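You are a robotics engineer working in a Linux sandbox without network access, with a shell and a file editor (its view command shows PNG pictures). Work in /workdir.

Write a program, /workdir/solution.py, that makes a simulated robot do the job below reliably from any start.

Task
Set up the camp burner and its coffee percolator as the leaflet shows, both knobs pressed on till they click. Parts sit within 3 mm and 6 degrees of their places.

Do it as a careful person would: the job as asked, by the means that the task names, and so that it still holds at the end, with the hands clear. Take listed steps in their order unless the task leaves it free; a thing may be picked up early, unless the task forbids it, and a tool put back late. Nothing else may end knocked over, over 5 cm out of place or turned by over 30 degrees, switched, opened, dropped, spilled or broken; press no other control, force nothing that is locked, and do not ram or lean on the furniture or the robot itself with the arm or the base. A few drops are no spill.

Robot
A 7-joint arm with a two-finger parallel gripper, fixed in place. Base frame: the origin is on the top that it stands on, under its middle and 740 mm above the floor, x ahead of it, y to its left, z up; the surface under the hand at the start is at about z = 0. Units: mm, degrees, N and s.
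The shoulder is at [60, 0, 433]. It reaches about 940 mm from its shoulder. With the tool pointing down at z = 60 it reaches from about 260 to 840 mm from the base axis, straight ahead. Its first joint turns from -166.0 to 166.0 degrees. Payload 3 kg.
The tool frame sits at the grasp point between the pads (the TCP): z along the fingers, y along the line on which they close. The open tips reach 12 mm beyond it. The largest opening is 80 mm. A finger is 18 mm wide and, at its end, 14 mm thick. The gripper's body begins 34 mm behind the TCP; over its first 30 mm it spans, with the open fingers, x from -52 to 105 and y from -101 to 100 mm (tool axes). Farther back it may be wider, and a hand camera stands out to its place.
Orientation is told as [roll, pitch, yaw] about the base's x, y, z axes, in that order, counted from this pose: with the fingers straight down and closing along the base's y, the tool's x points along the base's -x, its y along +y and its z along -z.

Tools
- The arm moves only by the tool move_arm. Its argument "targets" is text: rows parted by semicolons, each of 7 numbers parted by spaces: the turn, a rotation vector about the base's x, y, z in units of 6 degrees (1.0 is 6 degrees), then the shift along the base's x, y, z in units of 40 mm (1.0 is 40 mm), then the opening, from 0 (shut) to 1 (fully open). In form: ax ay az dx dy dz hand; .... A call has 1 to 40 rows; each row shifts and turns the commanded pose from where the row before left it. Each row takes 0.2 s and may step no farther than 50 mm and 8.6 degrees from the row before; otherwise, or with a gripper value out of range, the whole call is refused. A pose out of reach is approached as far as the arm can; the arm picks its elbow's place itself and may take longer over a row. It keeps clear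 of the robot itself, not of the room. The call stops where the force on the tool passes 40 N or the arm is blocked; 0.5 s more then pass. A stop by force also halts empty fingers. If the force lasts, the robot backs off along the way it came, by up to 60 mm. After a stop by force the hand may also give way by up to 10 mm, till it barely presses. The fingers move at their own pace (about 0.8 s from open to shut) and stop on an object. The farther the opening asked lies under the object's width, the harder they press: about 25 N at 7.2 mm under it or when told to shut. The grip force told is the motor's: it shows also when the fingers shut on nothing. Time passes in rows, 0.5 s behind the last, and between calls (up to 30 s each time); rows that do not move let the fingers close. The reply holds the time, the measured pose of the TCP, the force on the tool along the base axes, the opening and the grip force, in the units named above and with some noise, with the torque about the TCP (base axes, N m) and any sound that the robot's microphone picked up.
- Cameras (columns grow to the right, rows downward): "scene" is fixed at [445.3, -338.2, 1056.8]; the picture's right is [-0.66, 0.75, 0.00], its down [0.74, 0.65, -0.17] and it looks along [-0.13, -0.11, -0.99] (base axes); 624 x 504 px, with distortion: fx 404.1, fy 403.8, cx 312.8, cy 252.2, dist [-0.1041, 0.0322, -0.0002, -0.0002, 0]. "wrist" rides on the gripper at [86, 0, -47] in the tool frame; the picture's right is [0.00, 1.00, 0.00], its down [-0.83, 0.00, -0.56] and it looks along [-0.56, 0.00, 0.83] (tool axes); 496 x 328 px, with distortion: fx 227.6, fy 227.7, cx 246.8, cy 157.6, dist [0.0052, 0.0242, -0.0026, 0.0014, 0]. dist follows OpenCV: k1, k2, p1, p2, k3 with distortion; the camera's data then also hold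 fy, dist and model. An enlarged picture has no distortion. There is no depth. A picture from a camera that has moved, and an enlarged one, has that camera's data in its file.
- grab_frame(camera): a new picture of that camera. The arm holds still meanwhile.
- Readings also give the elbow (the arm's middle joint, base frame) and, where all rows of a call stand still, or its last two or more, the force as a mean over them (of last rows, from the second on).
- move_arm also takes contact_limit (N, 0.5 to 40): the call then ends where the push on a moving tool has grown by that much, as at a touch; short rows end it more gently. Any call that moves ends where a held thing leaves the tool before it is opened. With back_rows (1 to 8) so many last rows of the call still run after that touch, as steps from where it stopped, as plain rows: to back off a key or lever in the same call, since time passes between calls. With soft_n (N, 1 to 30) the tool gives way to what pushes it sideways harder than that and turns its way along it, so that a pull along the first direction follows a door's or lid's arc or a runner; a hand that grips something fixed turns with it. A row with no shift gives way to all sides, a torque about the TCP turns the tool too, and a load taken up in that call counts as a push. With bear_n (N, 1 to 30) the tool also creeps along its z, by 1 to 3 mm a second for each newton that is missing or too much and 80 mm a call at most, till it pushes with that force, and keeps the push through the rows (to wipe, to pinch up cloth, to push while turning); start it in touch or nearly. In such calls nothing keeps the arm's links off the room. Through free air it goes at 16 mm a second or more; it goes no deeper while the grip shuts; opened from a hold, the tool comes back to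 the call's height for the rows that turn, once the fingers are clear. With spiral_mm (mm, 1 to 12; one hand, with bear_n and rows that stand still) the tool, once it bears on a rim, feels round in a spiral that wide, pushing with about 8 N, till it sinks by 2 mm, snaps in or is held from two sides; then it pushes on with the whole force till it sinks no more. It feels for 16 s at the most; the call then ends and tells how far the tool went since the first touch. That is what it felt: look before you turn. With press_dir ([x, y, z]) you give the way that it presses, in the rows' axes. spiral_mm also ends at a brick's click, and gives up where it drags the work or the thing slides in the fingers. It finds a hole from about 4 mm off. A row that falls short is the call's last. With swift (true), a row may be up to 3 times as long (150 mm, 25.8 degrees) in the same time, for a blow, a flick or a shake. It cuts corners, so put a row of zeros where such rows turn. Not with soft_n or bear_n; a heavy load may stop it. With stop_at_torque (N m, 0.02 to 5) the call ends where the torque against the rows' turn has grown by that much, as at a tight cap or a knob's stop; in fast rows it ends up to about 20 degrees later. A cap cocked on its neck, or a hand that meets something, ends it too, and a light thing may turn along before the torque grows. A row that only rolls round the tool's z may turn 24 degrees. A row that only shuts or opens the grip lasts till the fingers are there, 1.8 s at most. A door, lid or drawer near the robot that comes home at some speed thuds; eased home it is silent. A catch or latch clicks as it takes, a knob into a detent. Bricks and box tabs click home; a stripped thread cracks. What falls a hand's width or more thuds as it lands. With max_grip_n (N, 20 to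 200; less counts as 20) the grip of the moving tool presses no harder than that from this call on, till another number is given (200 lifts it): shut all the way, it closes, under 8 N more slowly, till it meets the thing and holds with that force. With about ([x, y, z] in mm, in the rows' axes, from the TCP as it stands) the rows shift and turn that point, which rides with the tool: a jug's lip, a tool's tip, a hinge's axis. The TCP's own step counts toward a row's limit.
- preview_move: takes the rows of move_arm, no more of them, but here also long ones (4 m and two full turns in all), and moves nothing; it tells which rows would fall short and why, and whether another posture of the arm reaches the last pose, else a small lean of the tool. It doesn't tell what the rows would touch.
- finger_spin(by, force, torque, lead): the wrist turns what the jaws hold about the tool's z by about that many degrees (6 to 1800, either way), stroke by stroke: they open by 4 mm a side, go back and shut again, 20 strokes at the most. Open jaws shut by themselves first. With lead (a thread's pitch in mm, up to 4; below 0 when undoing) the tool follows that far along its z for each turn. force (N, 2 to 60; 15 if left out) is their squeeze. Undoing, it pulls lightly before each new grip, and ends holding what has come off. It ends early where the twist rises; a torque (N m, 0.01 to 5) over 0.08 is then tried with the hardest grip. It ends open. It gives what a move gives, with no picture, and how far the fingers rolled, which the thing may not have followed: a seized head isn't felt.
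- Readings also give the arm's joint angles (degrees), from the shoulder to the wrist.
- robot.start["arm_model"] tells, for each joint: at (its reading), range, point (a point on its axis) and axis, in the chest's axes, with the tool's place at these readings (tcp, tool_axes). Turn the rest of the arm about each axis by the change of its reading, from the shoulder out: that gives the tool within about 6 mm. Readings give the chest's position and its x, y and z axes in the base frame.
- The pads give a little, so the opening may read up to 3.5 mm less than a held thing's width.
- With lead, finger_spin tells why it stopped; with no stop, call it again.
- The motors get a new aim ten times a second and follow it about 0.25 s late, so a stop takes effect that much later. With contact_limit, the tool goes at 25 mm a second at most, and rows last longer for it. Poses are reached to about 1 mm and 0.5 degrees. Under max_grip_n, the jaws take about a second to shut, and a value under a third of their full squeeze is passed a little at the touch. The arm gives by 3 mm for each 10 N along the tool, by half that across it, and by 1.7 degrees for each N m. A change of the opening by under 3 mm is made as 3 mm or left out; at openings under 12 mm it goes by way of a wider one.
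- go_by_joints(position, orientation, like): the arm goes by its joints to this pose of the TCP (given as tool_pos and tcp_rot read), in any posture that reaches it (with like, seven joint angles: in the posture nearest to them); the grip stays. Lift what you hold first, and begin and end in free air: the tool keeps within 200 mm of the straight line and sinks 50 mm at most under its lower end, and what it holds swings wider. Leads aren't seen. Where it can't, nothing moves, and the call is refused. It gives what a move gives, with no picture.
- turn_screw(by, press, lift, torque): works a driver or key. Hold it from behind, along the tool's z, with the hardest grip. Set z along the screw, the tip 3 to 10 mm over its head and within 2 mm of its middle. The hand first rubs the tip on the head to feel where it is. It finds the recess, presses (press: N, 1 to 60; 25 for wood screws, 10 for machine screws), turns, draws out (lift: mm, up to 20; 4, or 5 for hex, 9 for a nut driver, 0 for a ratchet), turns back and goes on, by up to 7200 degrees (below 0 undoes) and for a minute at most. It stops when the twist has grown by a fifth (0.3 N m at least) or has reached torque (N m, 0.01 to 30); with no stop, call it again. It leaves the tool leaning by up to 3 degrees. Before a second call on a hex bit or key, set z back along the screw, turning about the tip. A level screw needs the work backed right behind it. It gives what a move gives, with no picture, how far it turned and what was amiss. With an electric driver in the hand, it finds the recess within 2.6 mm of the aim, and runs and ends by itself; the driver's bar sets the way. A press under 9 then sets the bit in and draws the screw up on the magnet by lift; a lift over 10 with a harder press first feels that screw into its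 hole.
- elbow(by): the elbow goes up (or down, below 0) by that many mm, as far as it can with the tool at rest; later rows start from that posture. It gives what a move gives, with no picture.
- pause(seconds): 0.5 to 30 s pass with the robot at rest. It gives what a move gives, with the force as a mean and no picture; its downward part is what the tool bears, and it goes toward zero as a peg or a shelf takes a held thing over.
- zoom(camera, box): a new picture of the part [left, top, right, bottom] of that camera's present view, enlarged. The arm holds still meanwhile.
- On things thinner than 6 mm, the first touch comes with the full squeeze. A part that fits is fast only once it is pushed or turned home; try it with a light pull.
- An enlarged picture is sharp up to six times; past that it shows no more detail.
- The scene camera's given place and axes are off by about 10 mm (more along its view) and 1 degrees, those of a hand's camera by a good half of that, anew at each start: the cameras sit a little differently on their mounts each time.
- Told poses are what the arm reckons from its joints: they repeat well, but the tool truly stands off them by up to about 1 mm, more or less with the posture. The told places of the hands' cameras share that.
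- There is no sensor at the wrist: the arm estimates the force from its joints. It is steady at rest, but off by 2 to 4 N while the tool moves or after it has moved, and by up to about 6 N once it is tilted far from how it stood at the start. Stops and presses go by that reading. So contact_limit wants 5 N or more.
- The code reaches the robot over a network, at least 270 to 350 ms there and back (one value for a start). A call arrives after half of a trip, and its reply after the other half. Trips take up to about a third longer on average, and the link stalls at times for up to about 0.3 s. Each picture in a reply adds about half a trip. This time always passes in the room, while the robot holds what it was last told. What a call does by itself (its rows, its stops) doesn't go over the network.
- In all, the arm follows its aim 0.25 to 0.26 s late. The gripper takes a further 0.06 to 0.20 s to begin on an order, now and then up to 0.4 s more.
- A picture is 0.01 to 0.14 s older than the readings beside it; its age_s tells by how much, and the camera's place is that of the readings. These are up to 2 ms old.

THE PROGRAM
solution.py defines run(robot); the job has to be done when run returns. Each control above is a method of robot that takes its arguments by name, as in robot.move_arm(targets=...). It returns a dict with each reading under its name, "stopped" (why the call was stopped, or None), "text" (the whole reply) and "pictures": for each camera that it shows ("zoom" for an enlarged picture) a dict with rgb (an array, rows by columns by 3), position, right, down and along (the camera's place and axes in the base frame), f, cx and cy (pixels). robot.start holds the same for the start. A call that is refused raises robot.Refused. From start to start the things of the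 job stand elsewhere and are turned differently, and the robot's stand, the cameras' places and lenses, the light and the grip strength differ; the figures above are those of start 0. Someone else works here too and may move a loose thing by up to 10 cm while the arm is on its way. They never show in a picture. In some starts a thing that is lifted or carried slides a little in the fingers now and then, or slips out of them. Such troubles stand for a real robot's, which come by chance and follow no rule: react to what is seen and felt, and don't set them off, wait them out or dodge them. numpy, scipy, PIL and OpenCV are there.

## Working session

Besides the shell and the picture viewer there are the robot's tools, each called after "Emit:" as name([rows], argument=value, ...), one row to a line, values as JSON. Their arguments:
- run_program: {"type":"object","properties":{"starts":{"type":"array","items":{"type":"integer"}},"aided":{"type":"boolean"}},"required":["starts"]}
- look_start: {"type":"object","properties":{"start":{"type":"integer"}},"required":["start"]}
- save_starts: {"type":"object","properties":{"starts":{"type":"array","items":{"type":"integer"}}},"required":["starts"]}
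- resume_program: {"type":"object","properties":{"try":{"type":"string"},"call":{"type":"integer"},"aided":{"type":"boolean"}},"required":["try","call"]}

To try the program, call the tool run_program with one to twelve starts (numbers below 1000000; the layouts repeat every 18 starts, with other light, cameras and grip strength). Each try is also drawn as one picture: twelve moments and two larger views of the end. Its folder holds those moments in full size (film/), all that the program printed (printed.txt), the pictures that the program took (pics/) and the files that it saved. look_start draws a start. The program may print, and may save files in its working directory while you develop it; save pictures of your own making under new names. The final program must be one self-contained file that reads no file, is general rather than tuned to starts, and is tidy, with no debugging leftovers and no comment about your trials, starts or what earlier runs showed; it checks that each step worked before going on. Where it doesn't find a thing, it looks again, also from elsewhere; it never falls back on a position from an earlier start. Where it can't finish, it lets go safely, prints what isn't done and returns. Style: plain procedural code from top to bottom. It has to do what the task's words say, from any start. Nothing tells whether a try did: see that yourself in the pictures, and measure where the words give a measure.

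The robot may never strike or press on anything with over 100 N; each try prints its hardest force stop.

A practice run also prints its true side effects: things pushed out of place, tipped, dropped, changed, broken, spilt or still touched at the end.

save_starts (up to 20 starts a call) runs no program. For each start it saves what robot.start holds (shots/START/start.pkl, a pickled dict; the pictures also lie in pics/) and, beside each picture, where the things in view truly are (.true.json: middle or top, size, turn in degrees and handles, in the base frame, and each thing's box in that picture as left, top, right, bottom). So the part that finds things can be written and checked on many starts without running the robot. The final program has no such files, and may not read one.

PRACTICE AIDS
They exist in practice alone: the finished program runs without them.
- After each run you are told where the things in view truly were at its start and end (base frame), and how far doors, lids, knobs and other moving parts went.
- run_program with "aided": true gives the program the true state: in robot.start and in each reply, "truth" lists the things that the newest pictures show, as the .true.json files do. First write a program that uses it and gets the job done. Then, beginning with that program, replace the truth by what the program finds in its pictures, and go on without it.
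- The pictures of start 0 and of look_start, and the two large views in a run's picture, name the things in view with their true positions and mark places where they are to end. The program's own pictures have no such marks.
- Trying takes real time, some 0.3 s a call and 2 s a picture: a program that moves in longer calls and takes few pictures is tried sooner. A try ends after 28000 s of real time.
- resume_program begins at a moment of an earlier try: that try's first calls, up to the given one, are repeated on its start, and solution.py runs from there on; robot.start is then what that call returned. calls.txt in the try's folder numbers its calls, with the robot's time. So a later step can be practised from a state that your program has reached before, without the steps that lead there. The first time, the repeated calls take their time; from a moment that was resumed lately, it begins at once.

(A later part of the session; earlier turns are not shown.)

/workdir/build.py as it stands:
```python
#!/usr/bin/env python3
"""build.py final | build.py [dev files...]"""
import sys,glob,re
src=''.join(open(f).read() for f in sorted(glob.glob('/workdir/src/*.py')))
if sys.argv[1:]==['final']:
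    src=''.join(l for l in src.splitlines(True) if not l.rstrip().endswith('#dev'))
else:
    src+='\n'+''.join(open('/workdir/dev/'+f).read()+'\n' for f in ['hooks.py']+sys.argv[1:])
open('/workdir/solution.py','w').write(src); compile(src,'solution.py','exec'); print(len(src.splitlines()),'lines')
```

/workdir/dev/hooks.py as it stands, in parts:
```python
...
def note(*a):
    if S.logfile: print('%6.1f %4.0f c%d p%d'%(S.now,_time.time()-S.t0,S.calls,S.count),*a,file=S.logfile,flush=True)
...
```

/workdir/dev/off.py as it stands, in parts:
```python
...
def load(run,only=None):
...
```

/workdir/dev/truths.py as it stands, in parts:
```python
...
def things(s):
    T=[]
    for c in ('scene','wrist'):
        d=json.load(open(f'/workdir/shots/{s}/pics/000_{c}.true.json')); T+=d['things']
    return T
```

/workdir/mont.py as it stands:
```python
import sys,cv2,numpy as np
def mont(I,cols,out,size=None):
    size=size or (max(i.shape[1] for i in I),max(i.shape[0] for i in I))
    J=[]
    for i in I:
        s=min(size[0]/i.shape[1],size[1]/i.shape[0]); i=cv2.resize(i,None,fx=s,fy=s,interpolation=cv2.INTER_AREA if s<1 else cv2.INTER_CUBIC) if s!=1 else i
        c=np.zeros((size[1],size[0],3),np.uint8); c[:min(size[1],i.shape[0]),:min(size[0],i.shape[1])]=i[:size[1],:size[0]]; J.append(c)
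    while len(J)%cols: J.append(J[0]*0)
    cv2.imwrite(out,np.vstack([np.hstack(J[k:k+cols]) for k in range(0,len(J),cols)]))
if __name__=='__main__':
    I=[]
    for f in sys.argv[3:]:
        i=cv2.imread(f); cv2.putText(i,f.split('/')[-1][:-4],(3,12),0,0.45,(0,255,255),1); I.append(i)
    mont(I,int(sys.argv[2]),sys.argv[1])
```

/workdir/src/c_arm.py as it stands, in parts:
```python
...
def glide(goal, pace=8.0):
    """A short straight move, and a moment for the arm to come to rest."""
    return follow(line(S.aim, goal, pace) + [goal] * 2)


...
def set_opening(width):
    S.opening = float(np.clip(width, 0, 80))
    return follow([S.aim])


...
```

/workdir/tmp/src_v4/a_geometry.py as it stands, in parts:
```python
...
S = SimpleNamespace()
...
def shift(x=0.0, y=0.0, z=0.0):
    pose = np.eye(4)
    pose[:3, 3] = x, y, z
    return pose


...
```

View /workdir/tmp/m.png

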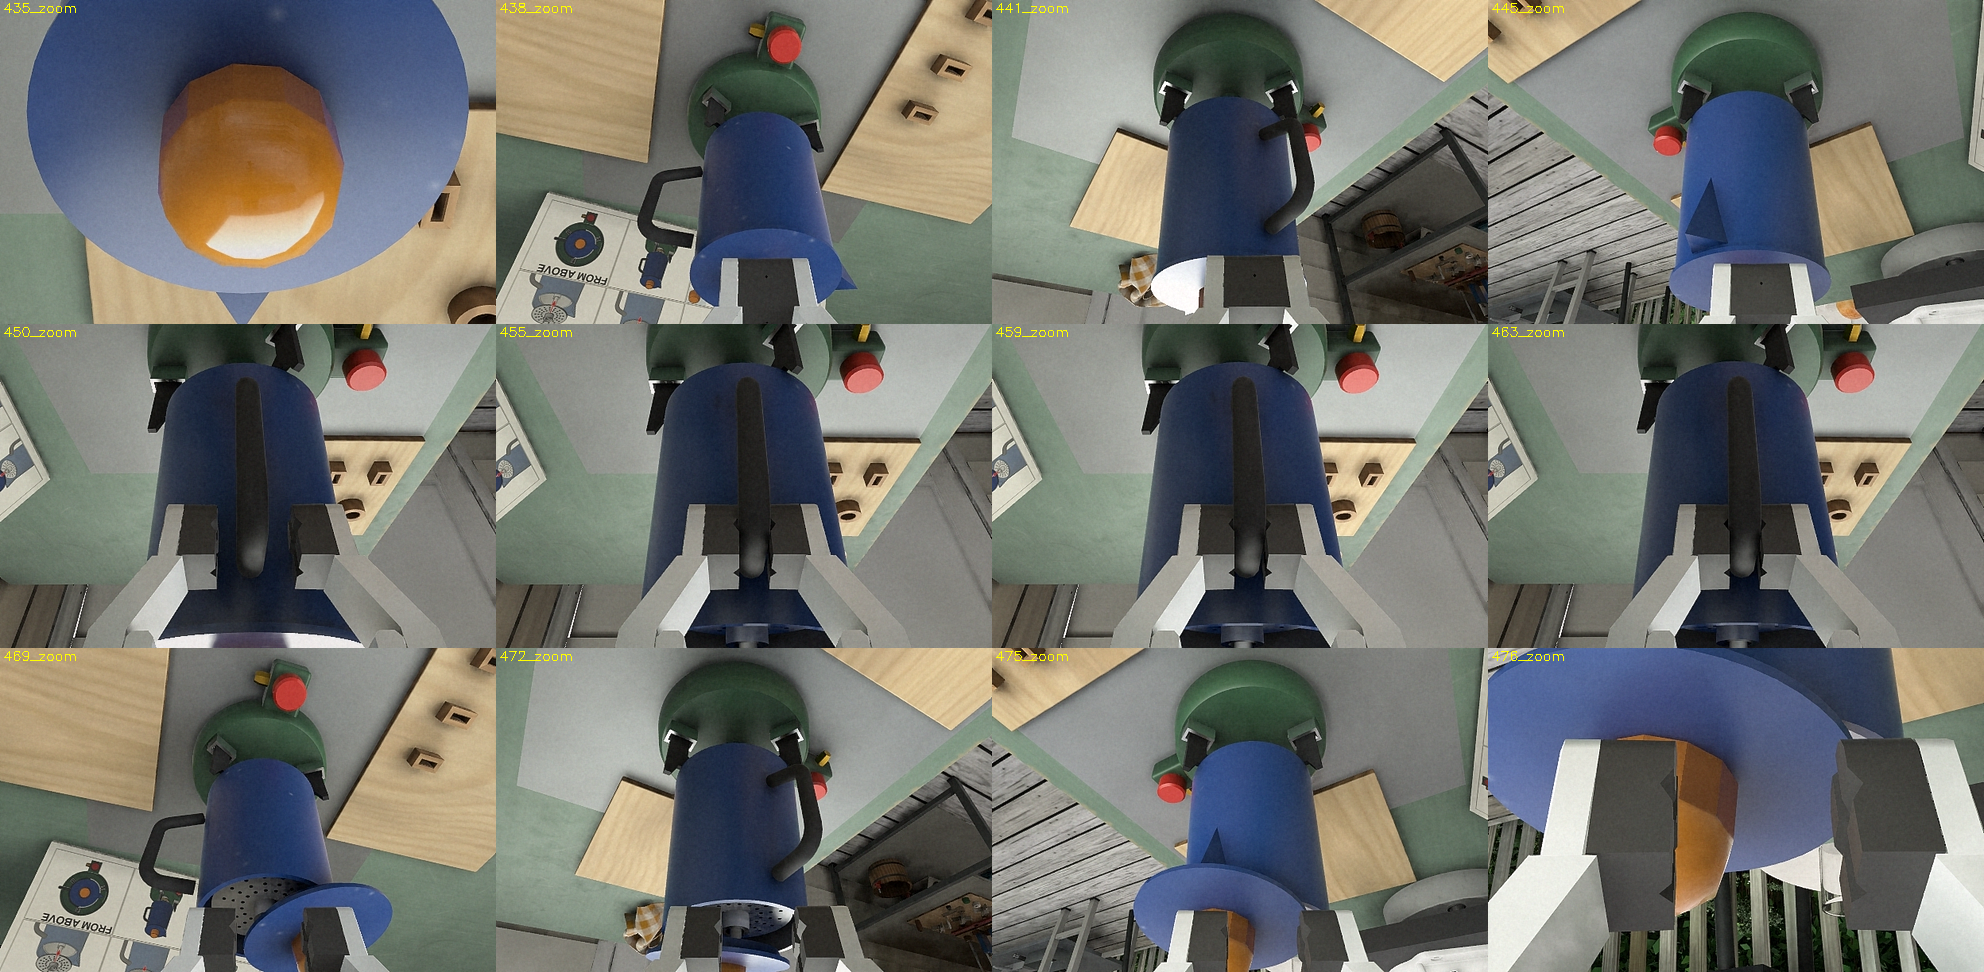

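```bash
cd /workdir && sed -n 395,410p runs/041_start88/calls.txt | cut -c1-330; cat resume.py; grep -c "handle" runs/041_start*/log.txt runs/03[67]_start*/log.txt | tr '\n' ' '; grep -h "handle\|before\|drawing" runs/026_start55/log.txt
```

```text
395 781.2 s move_arm
396 781.6 s zoom
397 787.9 s move_arm
398 790.1 s move_arm
399 792.5 s move_arm
400 794.4 s move_arm
401 794.7 s zoom
402 796.6 s move_arm
403 798.4 s move_arm
404 799.9 s move_arm
405 801.7 s move_arm
406 802.1 s zoom
407 804.1 s move_arm
408 805.6 s move_arm
409 807.4 s move_arm
410 807.8 s zoom
#!/usr/bin/env python3
"""resume.py RUN CALL 'code' : builds solution.py that restores the state saved before call CALL+1 and runs code"""
import sys,pickle,zlib,base64,os
run,call,code=sys.argv[1],int(sys.argv[2]),sys.argv[3]
L=pickle.load(open(f'/workdir/runs/{run}/log.pkl','rb'))
blob=base64.b64encode(zlib.compress(L['states'][call])).decode()
open('/workdir/dev/resumed.py','w').write('@guarded\ndef run(robot):\n    restore(robot,%r)\n'%blob+''.join('    '+l+'\n' for l in code.splitlines())+'    finish()\n')
os.system('/workdir/build.py resumed.py')
runs/041_start1007/log.txt:0 runs/041_start1009/log.txt:0 runs/041_start16/log.txt:1 runs/041_start80/log.txt:1 runs/041_start81/log.txt:0 runs/041_start82/log.txt:0 runs/041_start83/log.txt:1 runs/041_start84/log.txt:2 runs/041_start85/log.txt:0 runs/041_start86/log.txt:0 runs/041_start87/log.txt:1 runs/041_start88/log.txt:1 runs/036_start62/log.txt:0 runs/036_start63/log.txt:0 runs/036_start64/log.txt:0 runs/036_start65/log.txt:1 runs/036_start66/log.txt:0 runs/036_start67/log.txt:0 runs/037_start68/log.txt:0 runs/037_start69/log.txt:0 runs/037_start70/log.txt:1 runs/037_start71/log.txt:0 runs/037_start72/log.txt:1 runs/037_start73/log.txt:1 runs/037_start74/log.txt:0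 runs/037_start75/log.txt:0 runs/037_start76/log.txt:1 runs/037_start77/log.txt:1 runs/037_start78/log.txt:1 runs/037_start79/log.txt:1  756.5 1083 c355 p113 handle [3.2 4.2 5.3]
 770.0 1093 c359 p114 before 0.46 [-2.  -0.4  0.1  0.  -0.   0.2]
 777.3 1125 c364 p115 drawing 0.61 [-0.3  1.1 -0.   0.   0.  -0.3] [-0.9  0.5  1.6]
 783.0 1153 c368 p116 drawing 0.62 [-0.3 -0.2 -0.1 -0.  -0.  -0.1] [-0.6 -0.7  1.6]
 805.8 1171 c376 p119 handle [3.1 4.1 5.2]
 819.4 1179 c380 p120 before 0.69 [ 0.2 -1.2  0.  -0.  -0.   0.2]
 826.3 1202 c385 p121 drawing 0.63 [-1.  -1.7 -0.1 -0.  -0.  -0.1] [-0.9  0.1  2.3]
 831.9 1216 c389 p122 drawing 0.62 [-0.6 -0.4 -0.1  0.   0.  -0. ] [-1.3 -0.2  1.8]
 837.6 1232 c393 p123 drawing 0.65 [ 0.3  0.5 -0.1  0.   0.  -0.1] [-0.6 -0.5  2.4]
```

```bash
cd /workdir && python3 - <<'E'
import pickle,numpy as np
np.set_printoptions(suppress=True,precision=2,linewidth=200)
L=pickle.load(open('/workdir/runs/041_start88/log.pkl','rb'))
for c in range(399,416):
    s=pickle.loads(L['states'][c]); print(c,s['tool'][:3,3],s['aim'][:3,3],s['width'],s['force'],np.degrees(s['joints']))
E
./resume.py 041_start88 401 'pot=S.things["pot"]
def pic(t): close_up(skin_of("pot",pot),10); note(t,S.tool[:3,3],S.force,S.width)
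aim=S.aim
set_opening(0); pic("shut")
glide(shift(z=4) @ S.aim,2); pic("lift")
glide(shift(y=2,z=4) @ aim,2); pic("over")
glide(shift(y=2) @ aim,2); pic("down")'
```

```text
399 [ 127.2 -423.   205.1] [ 128.13 -422.57  184.95] 22.0 [-1.3 -2.5  1.7] [-45.5   7.7 -31.7 156.8  13.3   7.1   0.5]
400 [ 128.  -422.6  185.6] [ 128.13 -422.57  184.95] 22.0 [ 0.7  0.  -0.4] [-52.5  11.7 -22.5 155.6  22.4   4.2  -5.9]
401 [ 128.  -422.6  185.6] [ 128.13 -422.57  184.95] 22.0 [ 0.7  0.  -0.4] [-52.5  11.7 -22.5 155.6  22.4   4.2  -5.9]
402 [ 128.  -422.5  185.6] [ 128.13 -422.57  188.95] 8.6 [ 0.5 -0.5 -0.5] [-52.5  11.7 -22.4 155.7  22.5   4.1  -5.9]
403 [ 128.3 -423.1  188.2] [ 127.48 -420.84  188.91] 8.6 [-0.4  0.  -5.1] [-51.1  11.2 -24.2 155.6  21.1   5.1  -4.8]
404 [ 127.8 -421.   188.6] [ 127.48 -420.84  184.91] 8.6 [ 0.2  0.5 -4.4] [-51.2  10.8 -24.2 155.9  20.9   5.2  -5.3]
405 [ 127.7 -421.1  185.7] [ 127.48 -420.84  184.91] 8.6 [ 0.9 -0.3  1. ] [-52.8  11.5 -22.2 155.9  22.6   4.1  -6.7]
406 [ 127.7 -421.1  185.7] [ 127.48 -420.84  188.91] 8.6 [ 0.9 -0.3  1. ] [-52.8  11.5 -22.2 155.9  22.6   4.1  -6.7]
407 [ 127.7 -421.1  188.2] [ 127.13 -420.2   188.91] 8.6 [-0.3 -0.9 -3.8] [-51.2  10.9 -24.3 155.9  20.9   5.4  -5.3]
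408 [ 127.2 -420.   188.6] [ 127.13 -420.2   184.91] 8.6 [ 0.2 -1.8 -3.9] [-51.2  10.7 -24.3 156.1  20.9   5.3  -5.3]
409 [ 127.2 -420.5  185.9] [ 127.13 -420.2   184.91] 8.6 [ 0.9 -0.3  1.6] [-52.6  11.3 -22.4 156.1  22.4   4.1  -6.5]
410 [ 127.2 -420.5  185.9] [ 127.13 -420.2   188.91] 8.6 [ 0.9 -0.3  1.6] [-52.6  11.3 -22.4 156.1  22.4   4.1  -6.5]
411 [ 127.  -420.1  188.2] [ 126.45 -420.54  188.91] 8.6 [-0.2 -0.2 -3.5] [-51.2  10.8 -24.3 156.1  21.    5.3  -5.4]
412 [ 126.3 -420.3  188.5] [ 126.45 -420.54  184.91] 8.6 [ 0.   0.  -1.9] [-51.4  10.7 -24.2 156.   21.    5.3  -5.6]
413 [ 126.7 -420.6  186.2] [ 126.45 -420.54  184.91] 8.6 [-0.3 -1.9  1.1] [-52.6  11.3 -22.5 156.1  22.4   4.1  -6.6]
414 [ 126.7 -420.6  186.2] [ 126.45 -420.54  184.91] 8.6 [-0.3 -1.9  1.1] [-52.6  11.3 -22.5 156.1  22.4   4.1  -6.6]
415 [ 126.8 -420.7  185.4] [ 126.45 -420.54  234.91] 21.6 [ 0.1 -0.3  0.5] [-52.   11.5 -23.2 155.8  21.8   4.7  -6.1]
1991 lines
```

Emit:
resume_program(try="041_start88", call=401)

```text
start 88: the program ran to its end; ended at 805 s after 9 calls; force stops 0; side effects: pc pot is still touched; picture: runs/042_start88/film.png
truly, at the start (base frame, mm): camp burner middle [145.0, -485.0, 24.0], turned 90.0 degrees; burner head middle [118.0, -641.0, 21.0], turned 50.0 degrees; burner cap middle [159.0, -788.0, 16.0], turned -109.0 degrees; pot support middle [283.0, -659.0, 35.0], turned 89.0 degrees; pot support middle [233.0, -658.0, 35.0], turned 89.0 degrees; pot support middle [183.0, -657.0, 35.0], turned 89.0 degrees; coffee pot middle [42.0, -337.0, 68.0], turned 175.0 degrees; pump stem middle [23.0, -808.0, 64.0], turned 157.0 degrees; coffee basket middle [165.0, -156.0, 27.0], turned 90.0 degrees; spreader plate middle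 [295.0, -162.0, 14.0], turned 148.0 degrees; pot lid middle [249.0, -335.0, 19.0], turned 143.0 degrees; gas knob middle [314.0, -690.0, 16.0], turned 4.0 degrees; lid knob middle [218.0, -608.0, 21.0], turned 100.0 degrees; coffee pot board middle [170.0, -248.0, 4.0], turned 90.0 degrees
truly, at the end (base frame, mm): camp burner middle [145.0, -485.0, 24.0], turned 90.0 degrees; pot support middle [149.0, -447.0, 61.0], turned 60.0 degrees; pot support middle [149.0, -522.0, 61.0], turned -60.0 degrees; pot support middle [84.0, -486.0, 61.0], turned 180.0 degrees; coffee pot middle [128.0, -474.0, 138.0], turned 90.0 degrees; pump stem middle [128.0, -486.0, 142.0], turned 24.0 degrees; spreader plate middle [128.0, -486.0, 191.0], turned 87.0 degrees; pot lid middle [132.0, -516.0, 208.0], turned -70.0 degrees; gas knob middle [217.0, -485.0, 34.0], turned 4.0 degrees; lid knob middle [132.0, -518.0, 220.0], turned 98.0 degrees; coffee pot board middle [170.0, -248.0, 4.0], turned 90.0 degrees; percolator leaflet middle [-169.0, -454.0, 133.0], turned 83.0 degrees; burner board middle [182.0, -714.0, 12.0], turned 89.0 degrees
```

```bash
cd /workdir && cat runs/042_start88/log.txt; ls runs/042_start88/pics runs/042_start88/film; python3 mont.py tmp/m.png 4 $(ls runs/042_start88/pics/*zoom.png | tail -4) $(ls runs/042_start88/film/*.png | tail -8)
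```

```text
 796.5  908 c403 p113 shut [ 127.9 -422.4  185.5] [ 0.5 -0.3 -0.5] 8.6
 799.0  917 c405 p114 lift [ 128.2 -422.   188.4] [ 0.1  0.6 -3.7] 8.6
 801.1  924 c407 p115 over [ 128.  -421.3  188.4] [ 0.7  0.5 -2.7] 8.6
 803.5  933 c409 p116 down [ 128.4 -420.7  185.8] [ 1.8 -0.6  1.5] 8.6
 803.5  935 c410 p117 END
runs/042_start88/film:
00_0s.png
01_31s.png
02_75s.png
03_103s.png
04_155s.png
05_195s.png
06_277s.png
07_344s.png
08_476s.png
09_596s.png
10_779s.png
11_805s.png

runs/042_start88/pics:
451_zoom.json
451_zoom.png
453_zoom.json
453_zoom.png
455_zoom.json
455_zoom.png
457_zoom.json
457_zoom.png
459_zoom.json
459_zoom.png
460_scene.json
460_scene.png
```

View /workdir/tmp/m.png

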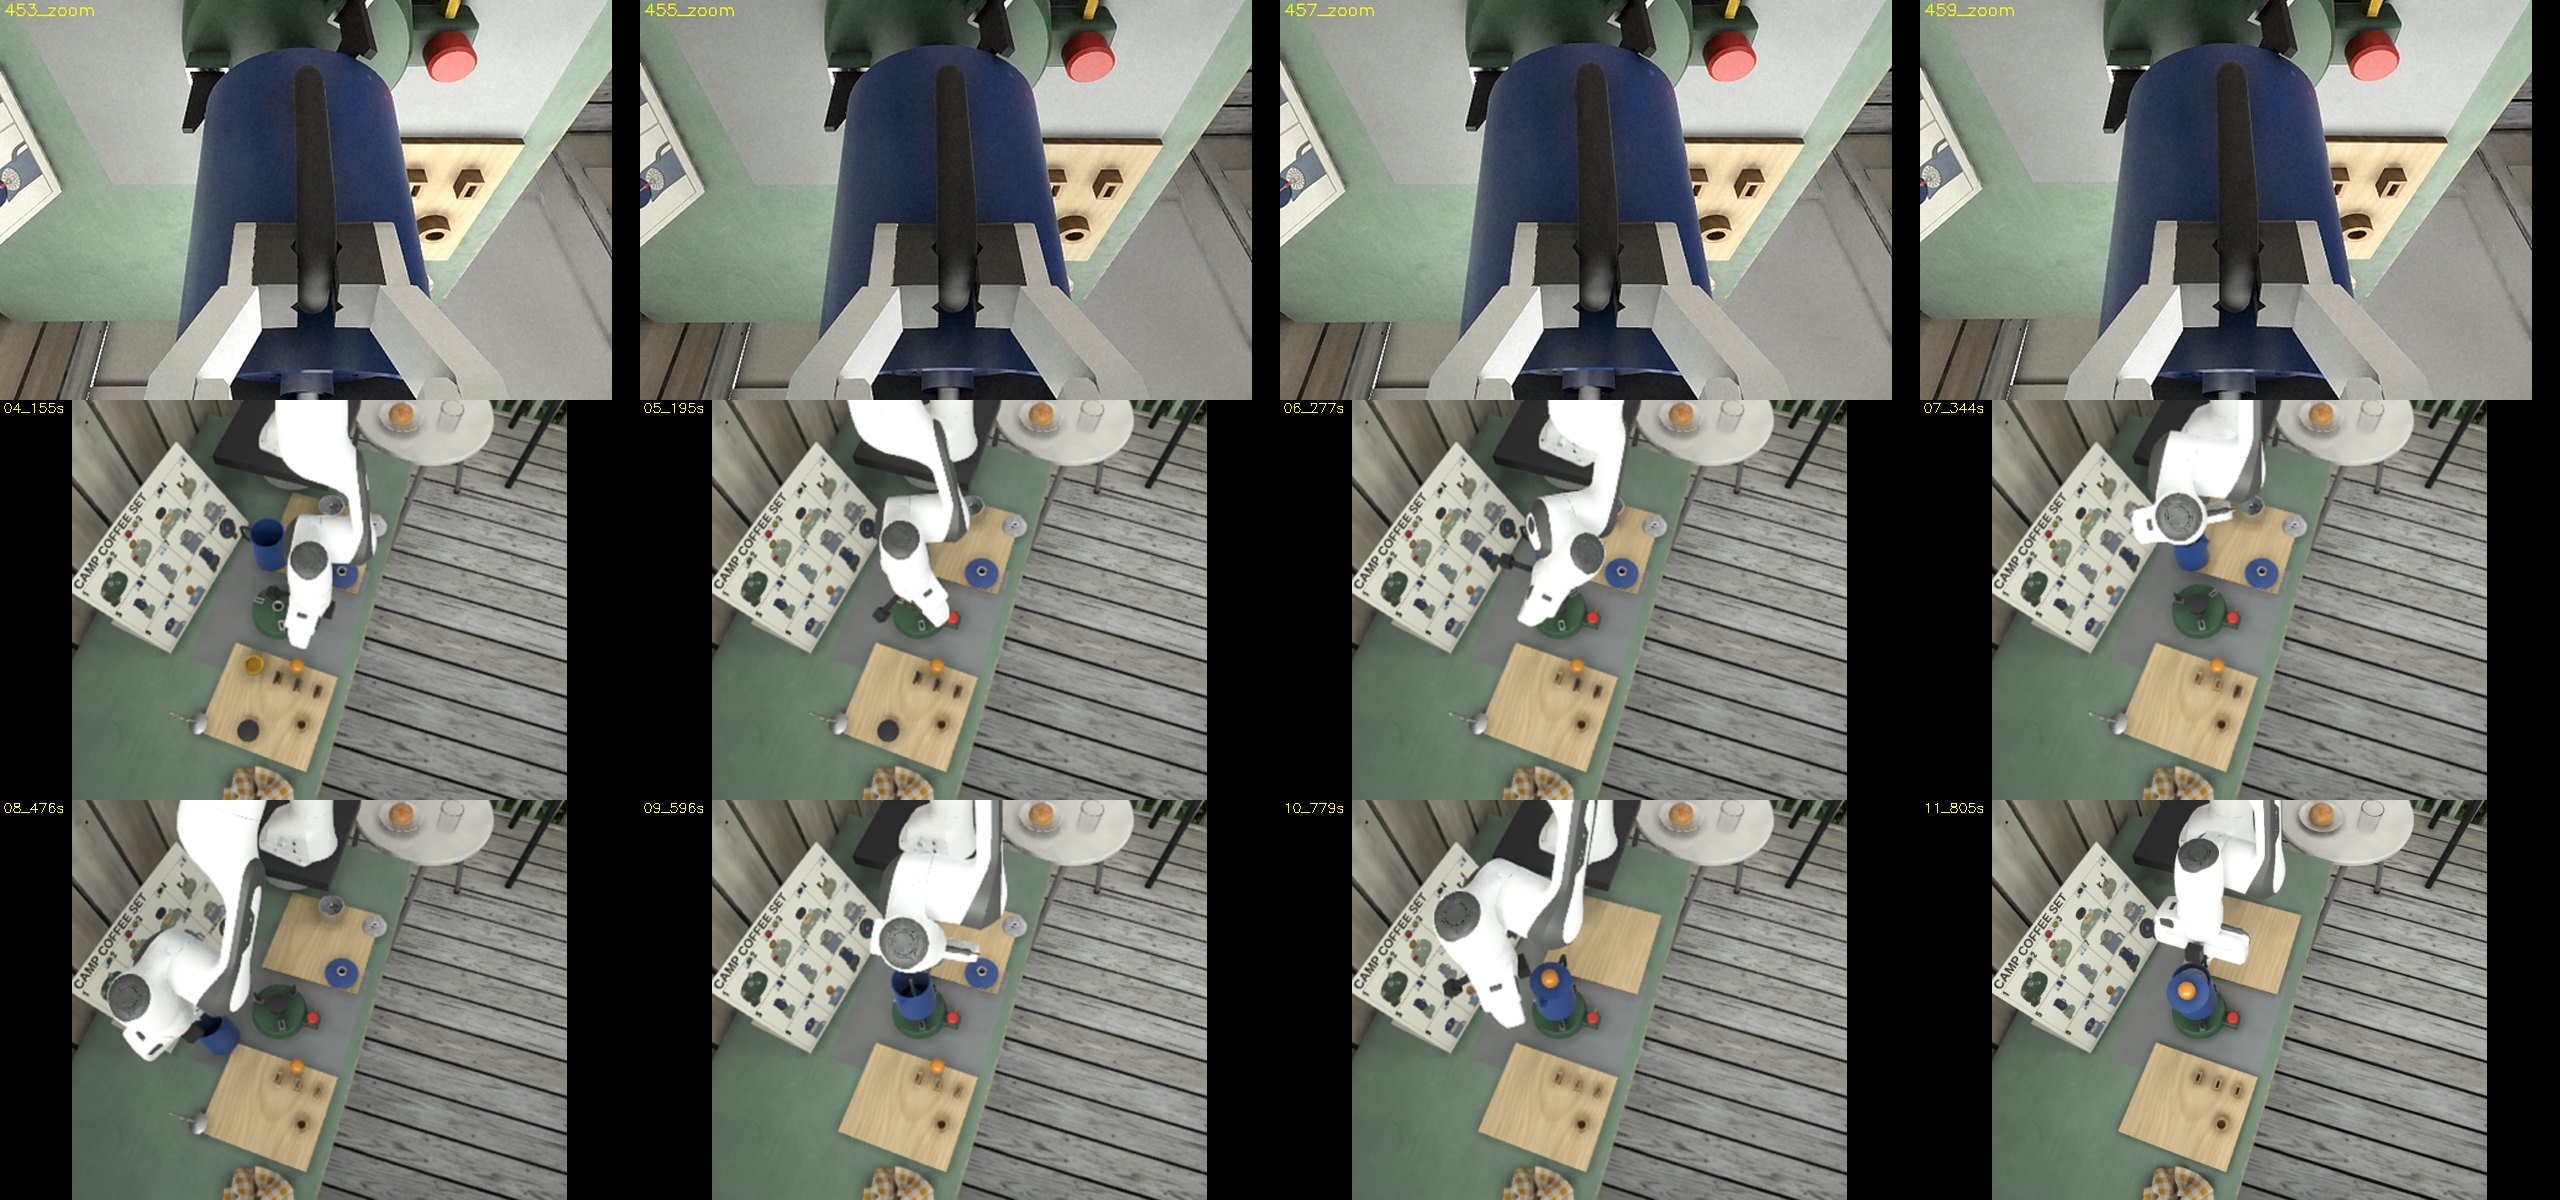

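```bash
cd /workdir && ./resume.py 041_start88 401 'pot=S.things["pot"]
def pic(t): close_up(skin_of("pot",pot),10); note(t,S.tool[:3,3],S.force,S.width)
aim=S.aim
follow([S.aim]*8); pic("wait")
set_opening(15); pic("15")
set_opening(12); pic("12")
S.opening=0.0; follow([S.aim],max_grip_n=20); pic("shut")
glide(shift(z=4) @ S.aim,2); pic("lift")
glide(shift(y=2,z=4) @ aim,2); pic("over")
glide(shift(y=2) @ aim,2); pic("down")'
```

```text
1994 lines
```

Emit:
resume_program(try="041_start88", call=401)

```text
start 88: the program ran to its end; ended at 812 s after 15 calls; force stops 0; side effects: pc pot is still touched; picture: runs/043_start88/film.png
truly, at the start (base frame, mm): camp burner middle [145.0, -485.0, 24.0], turned 90.0 degrees; burner head middle [118.0, -641.0, 21.0], turned 50.0 degrees; burner cap middle [159.0, -788.0, 16.0], turned -109.0 degrees; pot support middle [283.0, -659.0, 35.0], turned 89.0 degrees; pot support middle [233.0, -658.0, 35.0], turned 89.0 degrees; pot support middle [183.0, -657.0, 35.0], turned 89.0 degrees; coffee pot middle [42.0, -337.0, 68.0], turned 175.0 degrees; pump stem middle [23.0, -808.0, 64.0], turned 157.0 degrees; coffee basket middle [165.0, -156.0, 27.0], turned 90.0 degrees; spreader plate middle [295.0, -162.0, 14.0], turned 148.0 degrees; pot lid middle [249.0, -335.0, 19.0], turned 143.0 degrees; gas knob middle [314.0, -690.0, 16.0], turned 4.0 degrees; lid knob middle [218.0, -608.0, 21.0], turned 100.0 degrees; coffee pot board middle [170.0, -248.0, 4.0], turned 90.0 degrees
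truly, at the end (base frame, mm): camp burner middle [145.0, -485.0, 24.0], turned 90.0 degrees; pot support middle [149.0, -447.0, 61.0], turned 60.0 degrees; pot support middle [149.0, -523.0, 61.0], turned -60.0 degrees; pot support middle [84.0, -486.0, 61.0], turned 180.0 degrees; coffee pot middle [128.0, -474.0, 138.0], turned 90.0 degrees; pump stem middle [128.0, -486.0, 142.0], turned 24.0 degrees; spreader plate middle [127.0, -486.0, 191.0], turned 87.0 degrees; pot lid middle [132.0, -516.0, 208.0], turned -70.0 degrees; gas knob middle [217.0, -485.0, 34.0], turned 4.0 degrees; lid knob middle [132.0, -518.0, 220.0], turned 98.0 degrees; coffee pot board middle [170.0, -248.0, 4.0], turned 90.0 degrees; percolator leaflet middle [-169.0, -454.0, 133.0], turned 83.0 degrees; burner board middle [182.0, -714.0, 12.0], turned 89.0 degrees
```

```bash
cd /workdir && cat runs/043_start88/log.txt; python3 mont.py tmp/m.png 4 $(ls runs/043_start88/pics/*zoom.png)
```

```text
 797.9    9 c403 p113 wait [ 128.3 -422.5  185.4] [ 0.5 -0.4 -0.5] 8.6
 799.6   13 c405 p114 15 [ 128.3 -422.5  185.4] [ 0.5 -0.6 -0.5] 14.6
 801.7   14 c407 p115 12 [ 128.3 -422.5  185.3] [ 0.7 -0.5 -0.6] 11.6
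 804.2   20 c409 p116 shut [ 128.2 -422.5  185.3] [ 0.4 -0.6 -0.2] 8.8
 806.6   28 c411 p117 lift [ 128.2 -422.6  188.3] [ 0.   0.3 -3.5] 8.8
 808.7   35 c413 p118 over [ 128.2 -420.1  188.8] [ 1.6 -1.3 -2.9] 8.8
 811.0   42 c415 p119 down [ 128.1 -421.   185.7] [ 0.7 -1.2 -0.9] 8.8
 811.0   44 c416 p120 END
```

View /workdir/tmp/m.png

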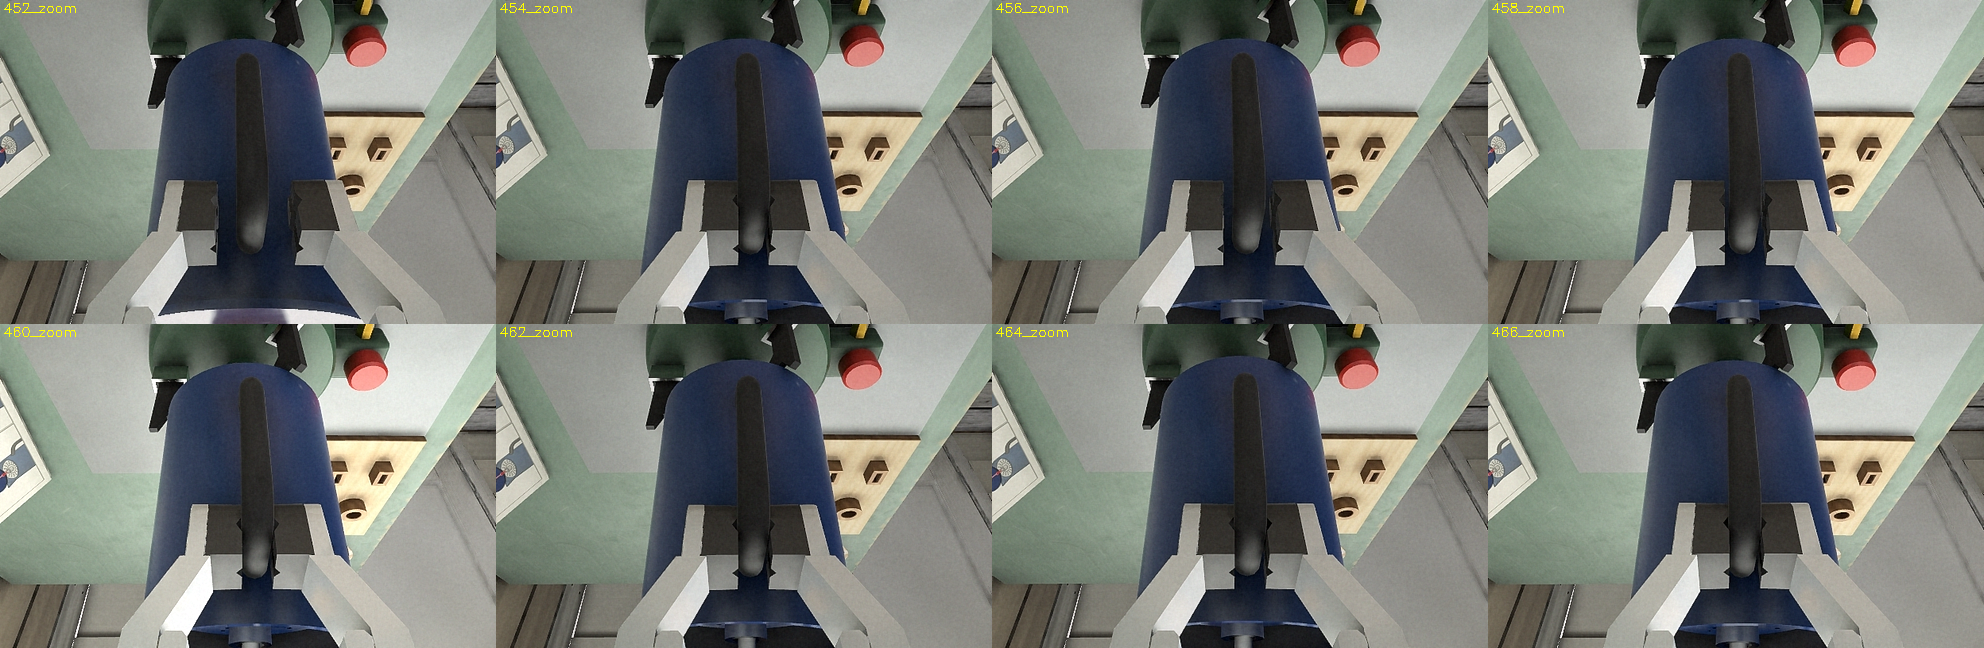

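```bash
cd /workdir && ./resume.py 041_start88 401 'pot=S.things["pot"]
def pic(t): close_up(skin_of("pot",pot),10); note(t,S.tool[:3,3],S.force,S.width)
aim=S.aim; S.opening=22.0
follow([S.aim]*8); pic("wait")
set_opening(15); pic("15")
set_opening(12); pic("12")
S.opening=0.0; follow([S.aim],max_grip_n=20); pic("shut")
glide(shift(z=4) @ S.aim,2); pic("lift")
glide(shift(y=2,z=4) @ aim,2); pic("over")
glide(shift(y=2) @ aim,2); pic("down")'
```

```text
1994 lines
```

Emit:
resume_program(try="041_start88", call=401)

```text
start 88: the program ran to its end; ended at 812 s after 15 calls; force stops 0; side effects: pc pot is still touched; picture: runs/044_start88/film.png
truly, at the start (base frame, mm): camp burner middle [145.0, -485.0, 24.0], turned 90.0 degrees; burner head middle [118.0, -641.0, 21.0], turned 50.0 degrees; burner cap middle [159.0, -788.0, 16.0], turned -109.0 degrees; pot support middle [283.0, -659.0, 35.0], turned 89.0 degrees; pot support middle [233.0, -658.0, 35.0], turned 89.0 degrees; pot support middle [183.0, -657.0, 35.0], turned 89.0 degrees; coffee pot middle [42.0, -337.0, 68.0], turned 175.0 degrees; pump stem middle [23.0, -808.0, 64.0], turned 157.0 degrees; coffee basket middle [165.0, -156.0, 27.0], turned 90.0 degrees; spreader plate middle [295.0, -162.0, 14.0], turned 148.0 degrees; pot lid middle [249.0, -335.0, 19.0], turned 143.0 degrees; gas knob middle [314.0, -690.0, 16.0], turned 4.0 degrees; lid knob middle [218.0, -608.0, 21.0], turned 100.0 degrees; coffee pot board middle [170.0, -248.0, 4.0], turned 90.0 degrees
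truly, at the end (base frame, mm): camp burner middle [145.0, -485.0, 24.0], turned 90.0 degrees; pot support middle [149.0, -447.0, 61.0], turned 60.0 degrees; pot support middle [149.0, -522.0, 61.0], turned -60.0 degrees; pot support middle [83.0, -486.0, 61.0], turned 180.0 degrees; coffee pot middle [128.0, -474.0, 138.0], turned 90.0 degrees; pot lid middle [128.0, -485.0, 203.0], turned -70.0 degrees; gas knob middle [217.0, -485.0, 34.0], turned 4.0 degrees; lid knob middle [128.0, -485.0, 215.0], turned 98.0 degrees; coffee pot board middle [170.0, -248.0, 4.0], turned 90.0 degrees; percolator leaflet middle [-169.0, -454.0, 133.0], turned 83.0 degrees; burner board middle [182.0, -714.0, 12.0], turned 89.0 degrees
```

```bash
cd /workdir && cat runs/044_start88/log.txt; python3 mont.py tmp/m.png 4 $(ls runs/044_start88/pics/*zoom.png)
```

```text
 797.3    3 c403 p113 wait [ 128.3 -422.6  185.4] [ 0.8 -0.3 -0.4] 22.0
 799.3    4 c405 p114 15 [ 128.3 -422.6  185.4] [ 0.8 -0.1 -0.4] 15.0
 801.4    6 c407 p115 12 [ 128.3 -422.5  185.3] [ 0.8  0.  -0.3] 12.0
 803.8   17 c409 p116 shut [ 128.1 -422.5  185.3] [ 1.1 -1.  -0.1] 8.8
 806.1   31 c411 p117 lift [ 128.  -422.1  188.5] [ 0.  -2.1 -2.3] 8.8
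 808.2   44 c413 p118 over [ 127.7 -421.1  188.8] [ 1.1 -2.4 -2.6] 8.8
 810.5   57 c415 p119 down [ 128.1 -420.4  185.9] [ 0.9 -1.5 -0.2] 8.8
 810.5   61 c416 p120 END
```

View /workdir/tmp/m.png

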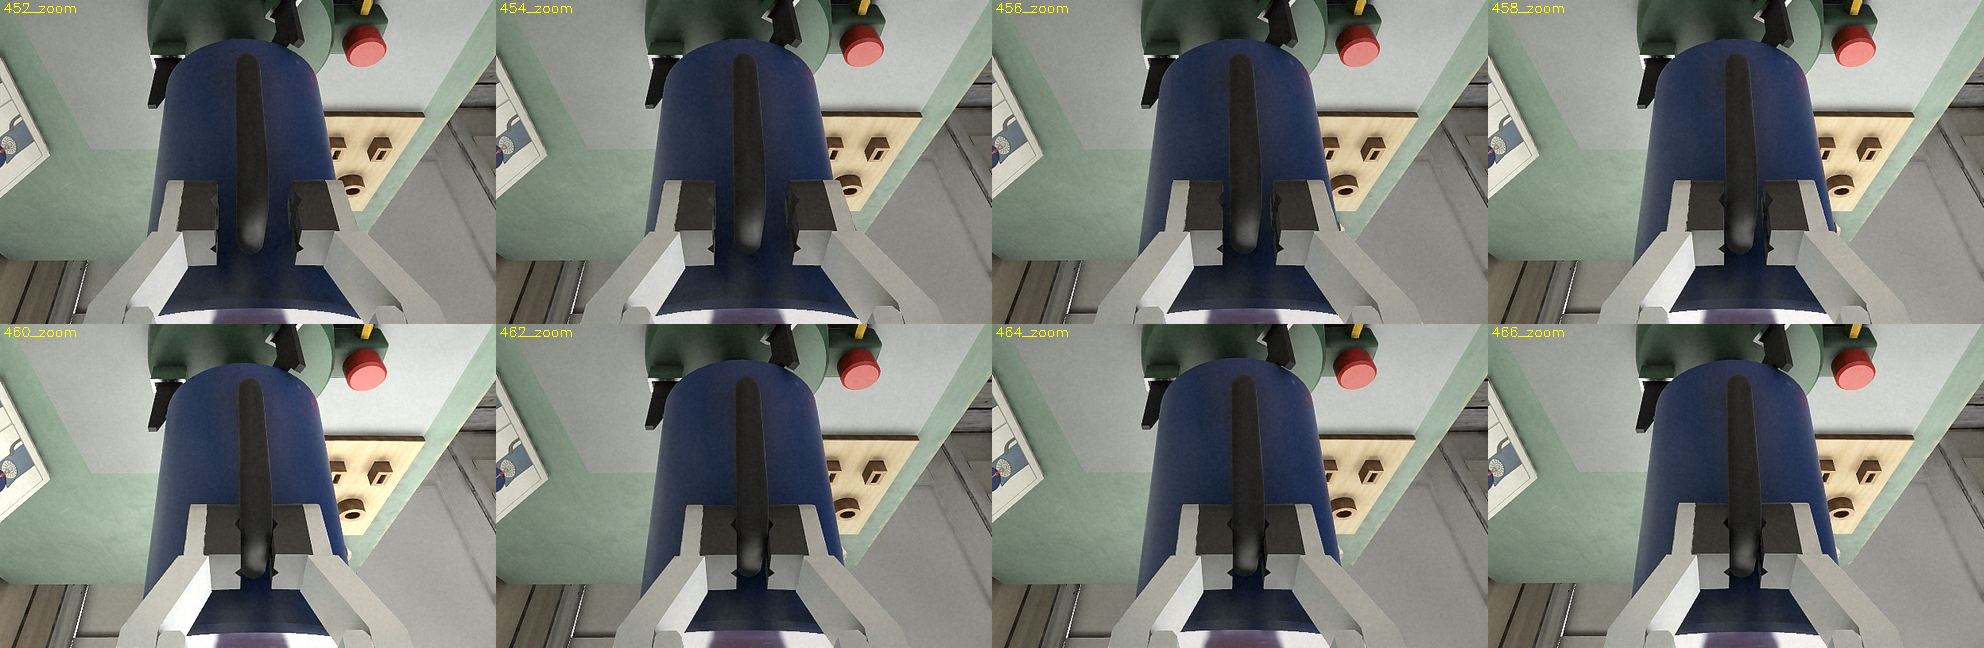

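```bash
cd /workdir && cat > tmp/cyc.txt <<'E'
pot=S.things["pot"]; rng=np.random.default_rng(1)
def lid():
    S.robot.grab_frame(camera="wrist"); return [t["centre"] for t in S.fresh if t["name"] in ("pot lid","coffee pot")]
aim=S.aim; S.opening=22.0
for mode in MODES:
    glide(shift(*rng.uniform(-1.5,1.5,3))@aim,2)
    if mode==0: set_opening(0)
    if mode==1: set_opening(12); set_opening(0)
    if mode==2: set_opening(12); set_opening(8); set_opening(0)
    c=lid(); note("mode",mode,S.width,c)
    if len(c)>1 and np.hypot(*np.subtract(c[0],c[1])[:2])>16: break
    set_opening(22)
E
./resume.py 041_start88 401 "$(sed 's/MODES/[2]*14+[1]*14+[0]*20/' tmp/cyc.txt)"
```

```text
1996 lines
```

Emit:
resume_program(try="041_start88", call=401, aided=true)

```text
start 88: the program ran to its end; ended at 809 s after 12 calls; force stops 0; side effects: pc pot is still touched; picture: runs/045_start88/film.png
truly, at the start (base frame, mm): camp burner middle [145.0, -485.0, 24.0], turned 90.0 degrees; burner head middle [118.0, -641.0, 21.0], turned 50.0 degrees; burner cap middle [159.0, -788.0, 16.0], turned -109.0 degrees; pot support middle [283.0, -659.0, 35.0], turned 89.0 degrees; pot support middle [233.0, -658.0, 35.0], turned 89.0 degrees; pot support middle [183.0, -657.0, 35.0], turned 89.0 degrees; coffee pot middle [42.0, -337.0, 68.0], turned 175.0 degrees; pump stem middle [23.0, -808.0, 64.0], turned 157.0 degrees; coffee basket middle [165.0, -156.0, 27.0], turned 90.0 degrees; spreader plate middle [295.0, -162.0, 14.0], turned 148.0 degrees; pot lid middle [249.0, -335.0, 19.0], turned 143.0 degrees; gas knob middle [314.0, -690.0, 16.0], turned 4.0 degrees; lid knob middle [218.0, -608.0, 21.0], turned 100.0 degrees; coffee pot board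 middle [170.0, -248.0, 4.0], turned 90.0 degrees
truly, at the end (base frame, mm): camp burner middle [145.0, -485.0, 24.0], turned 90.0 degrees; burner head middle [127.0, -486.0, 48.0], turned 156.0 degrees; pot support middle [149.0, -447.0, 61.0], turned 60.0 degrees; pot support middle [150.0, -523.0, 61.0], turned -60.0 degrees; pot support middle [84.0, -485.0, 61.0], turned 180.0 degrees; coffee pot middle [129.0, -477.0, 138.0], turned 89.0 degrees; pot lid middle [125.0, -495.0, 208.0], turned -83.0 degrees; gas knob middle [217.0, -485.0, 34.0], turned 4.0 degrees; lid knob middle [125.0, -494.0, 220.0], turned 86.0 degrees; coffee pot board middle [170.0, -248.0, 4.0], turned 90.0 degrees; percolator leaflet middle [-169.0, -454.0, 133.0], turned 83.0 degrees; burner board middle [182.0, -714.0, 12.0], turned 89.0 degrees
```

```bash
cd /workdir && cut -c18-120 runs/045_start88/log.txt
```

```text
p113   TRUTH MOVED lid [127.0, -487.0, 203.0] -> [127.0, -484.0, 208.0] tilt 6
p113   TRUTH MOVED lid knob [127.0, -487.0, 215.0] -> [127.0, -485.0, 220.0] tilt 6
p113 mode 2 8.5 [[126.0, -476.0, 138.0], [127.0, -484.0, 208.0]]
p114   TRUTH MOVED lid [127.0, -484.0, 208.0] -> [125.0, -495.0, 208.0] tilt 6
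p114   TRUTH MOVED lid knob [127.0, -485.0, 220.0] -> [125.0, -494.0, 220.0] tilt 6
p114 mode 2 8.7 [[129.0, -477.0, 138.0], [125.0, -495.0, 208.0]]
p115 END
```

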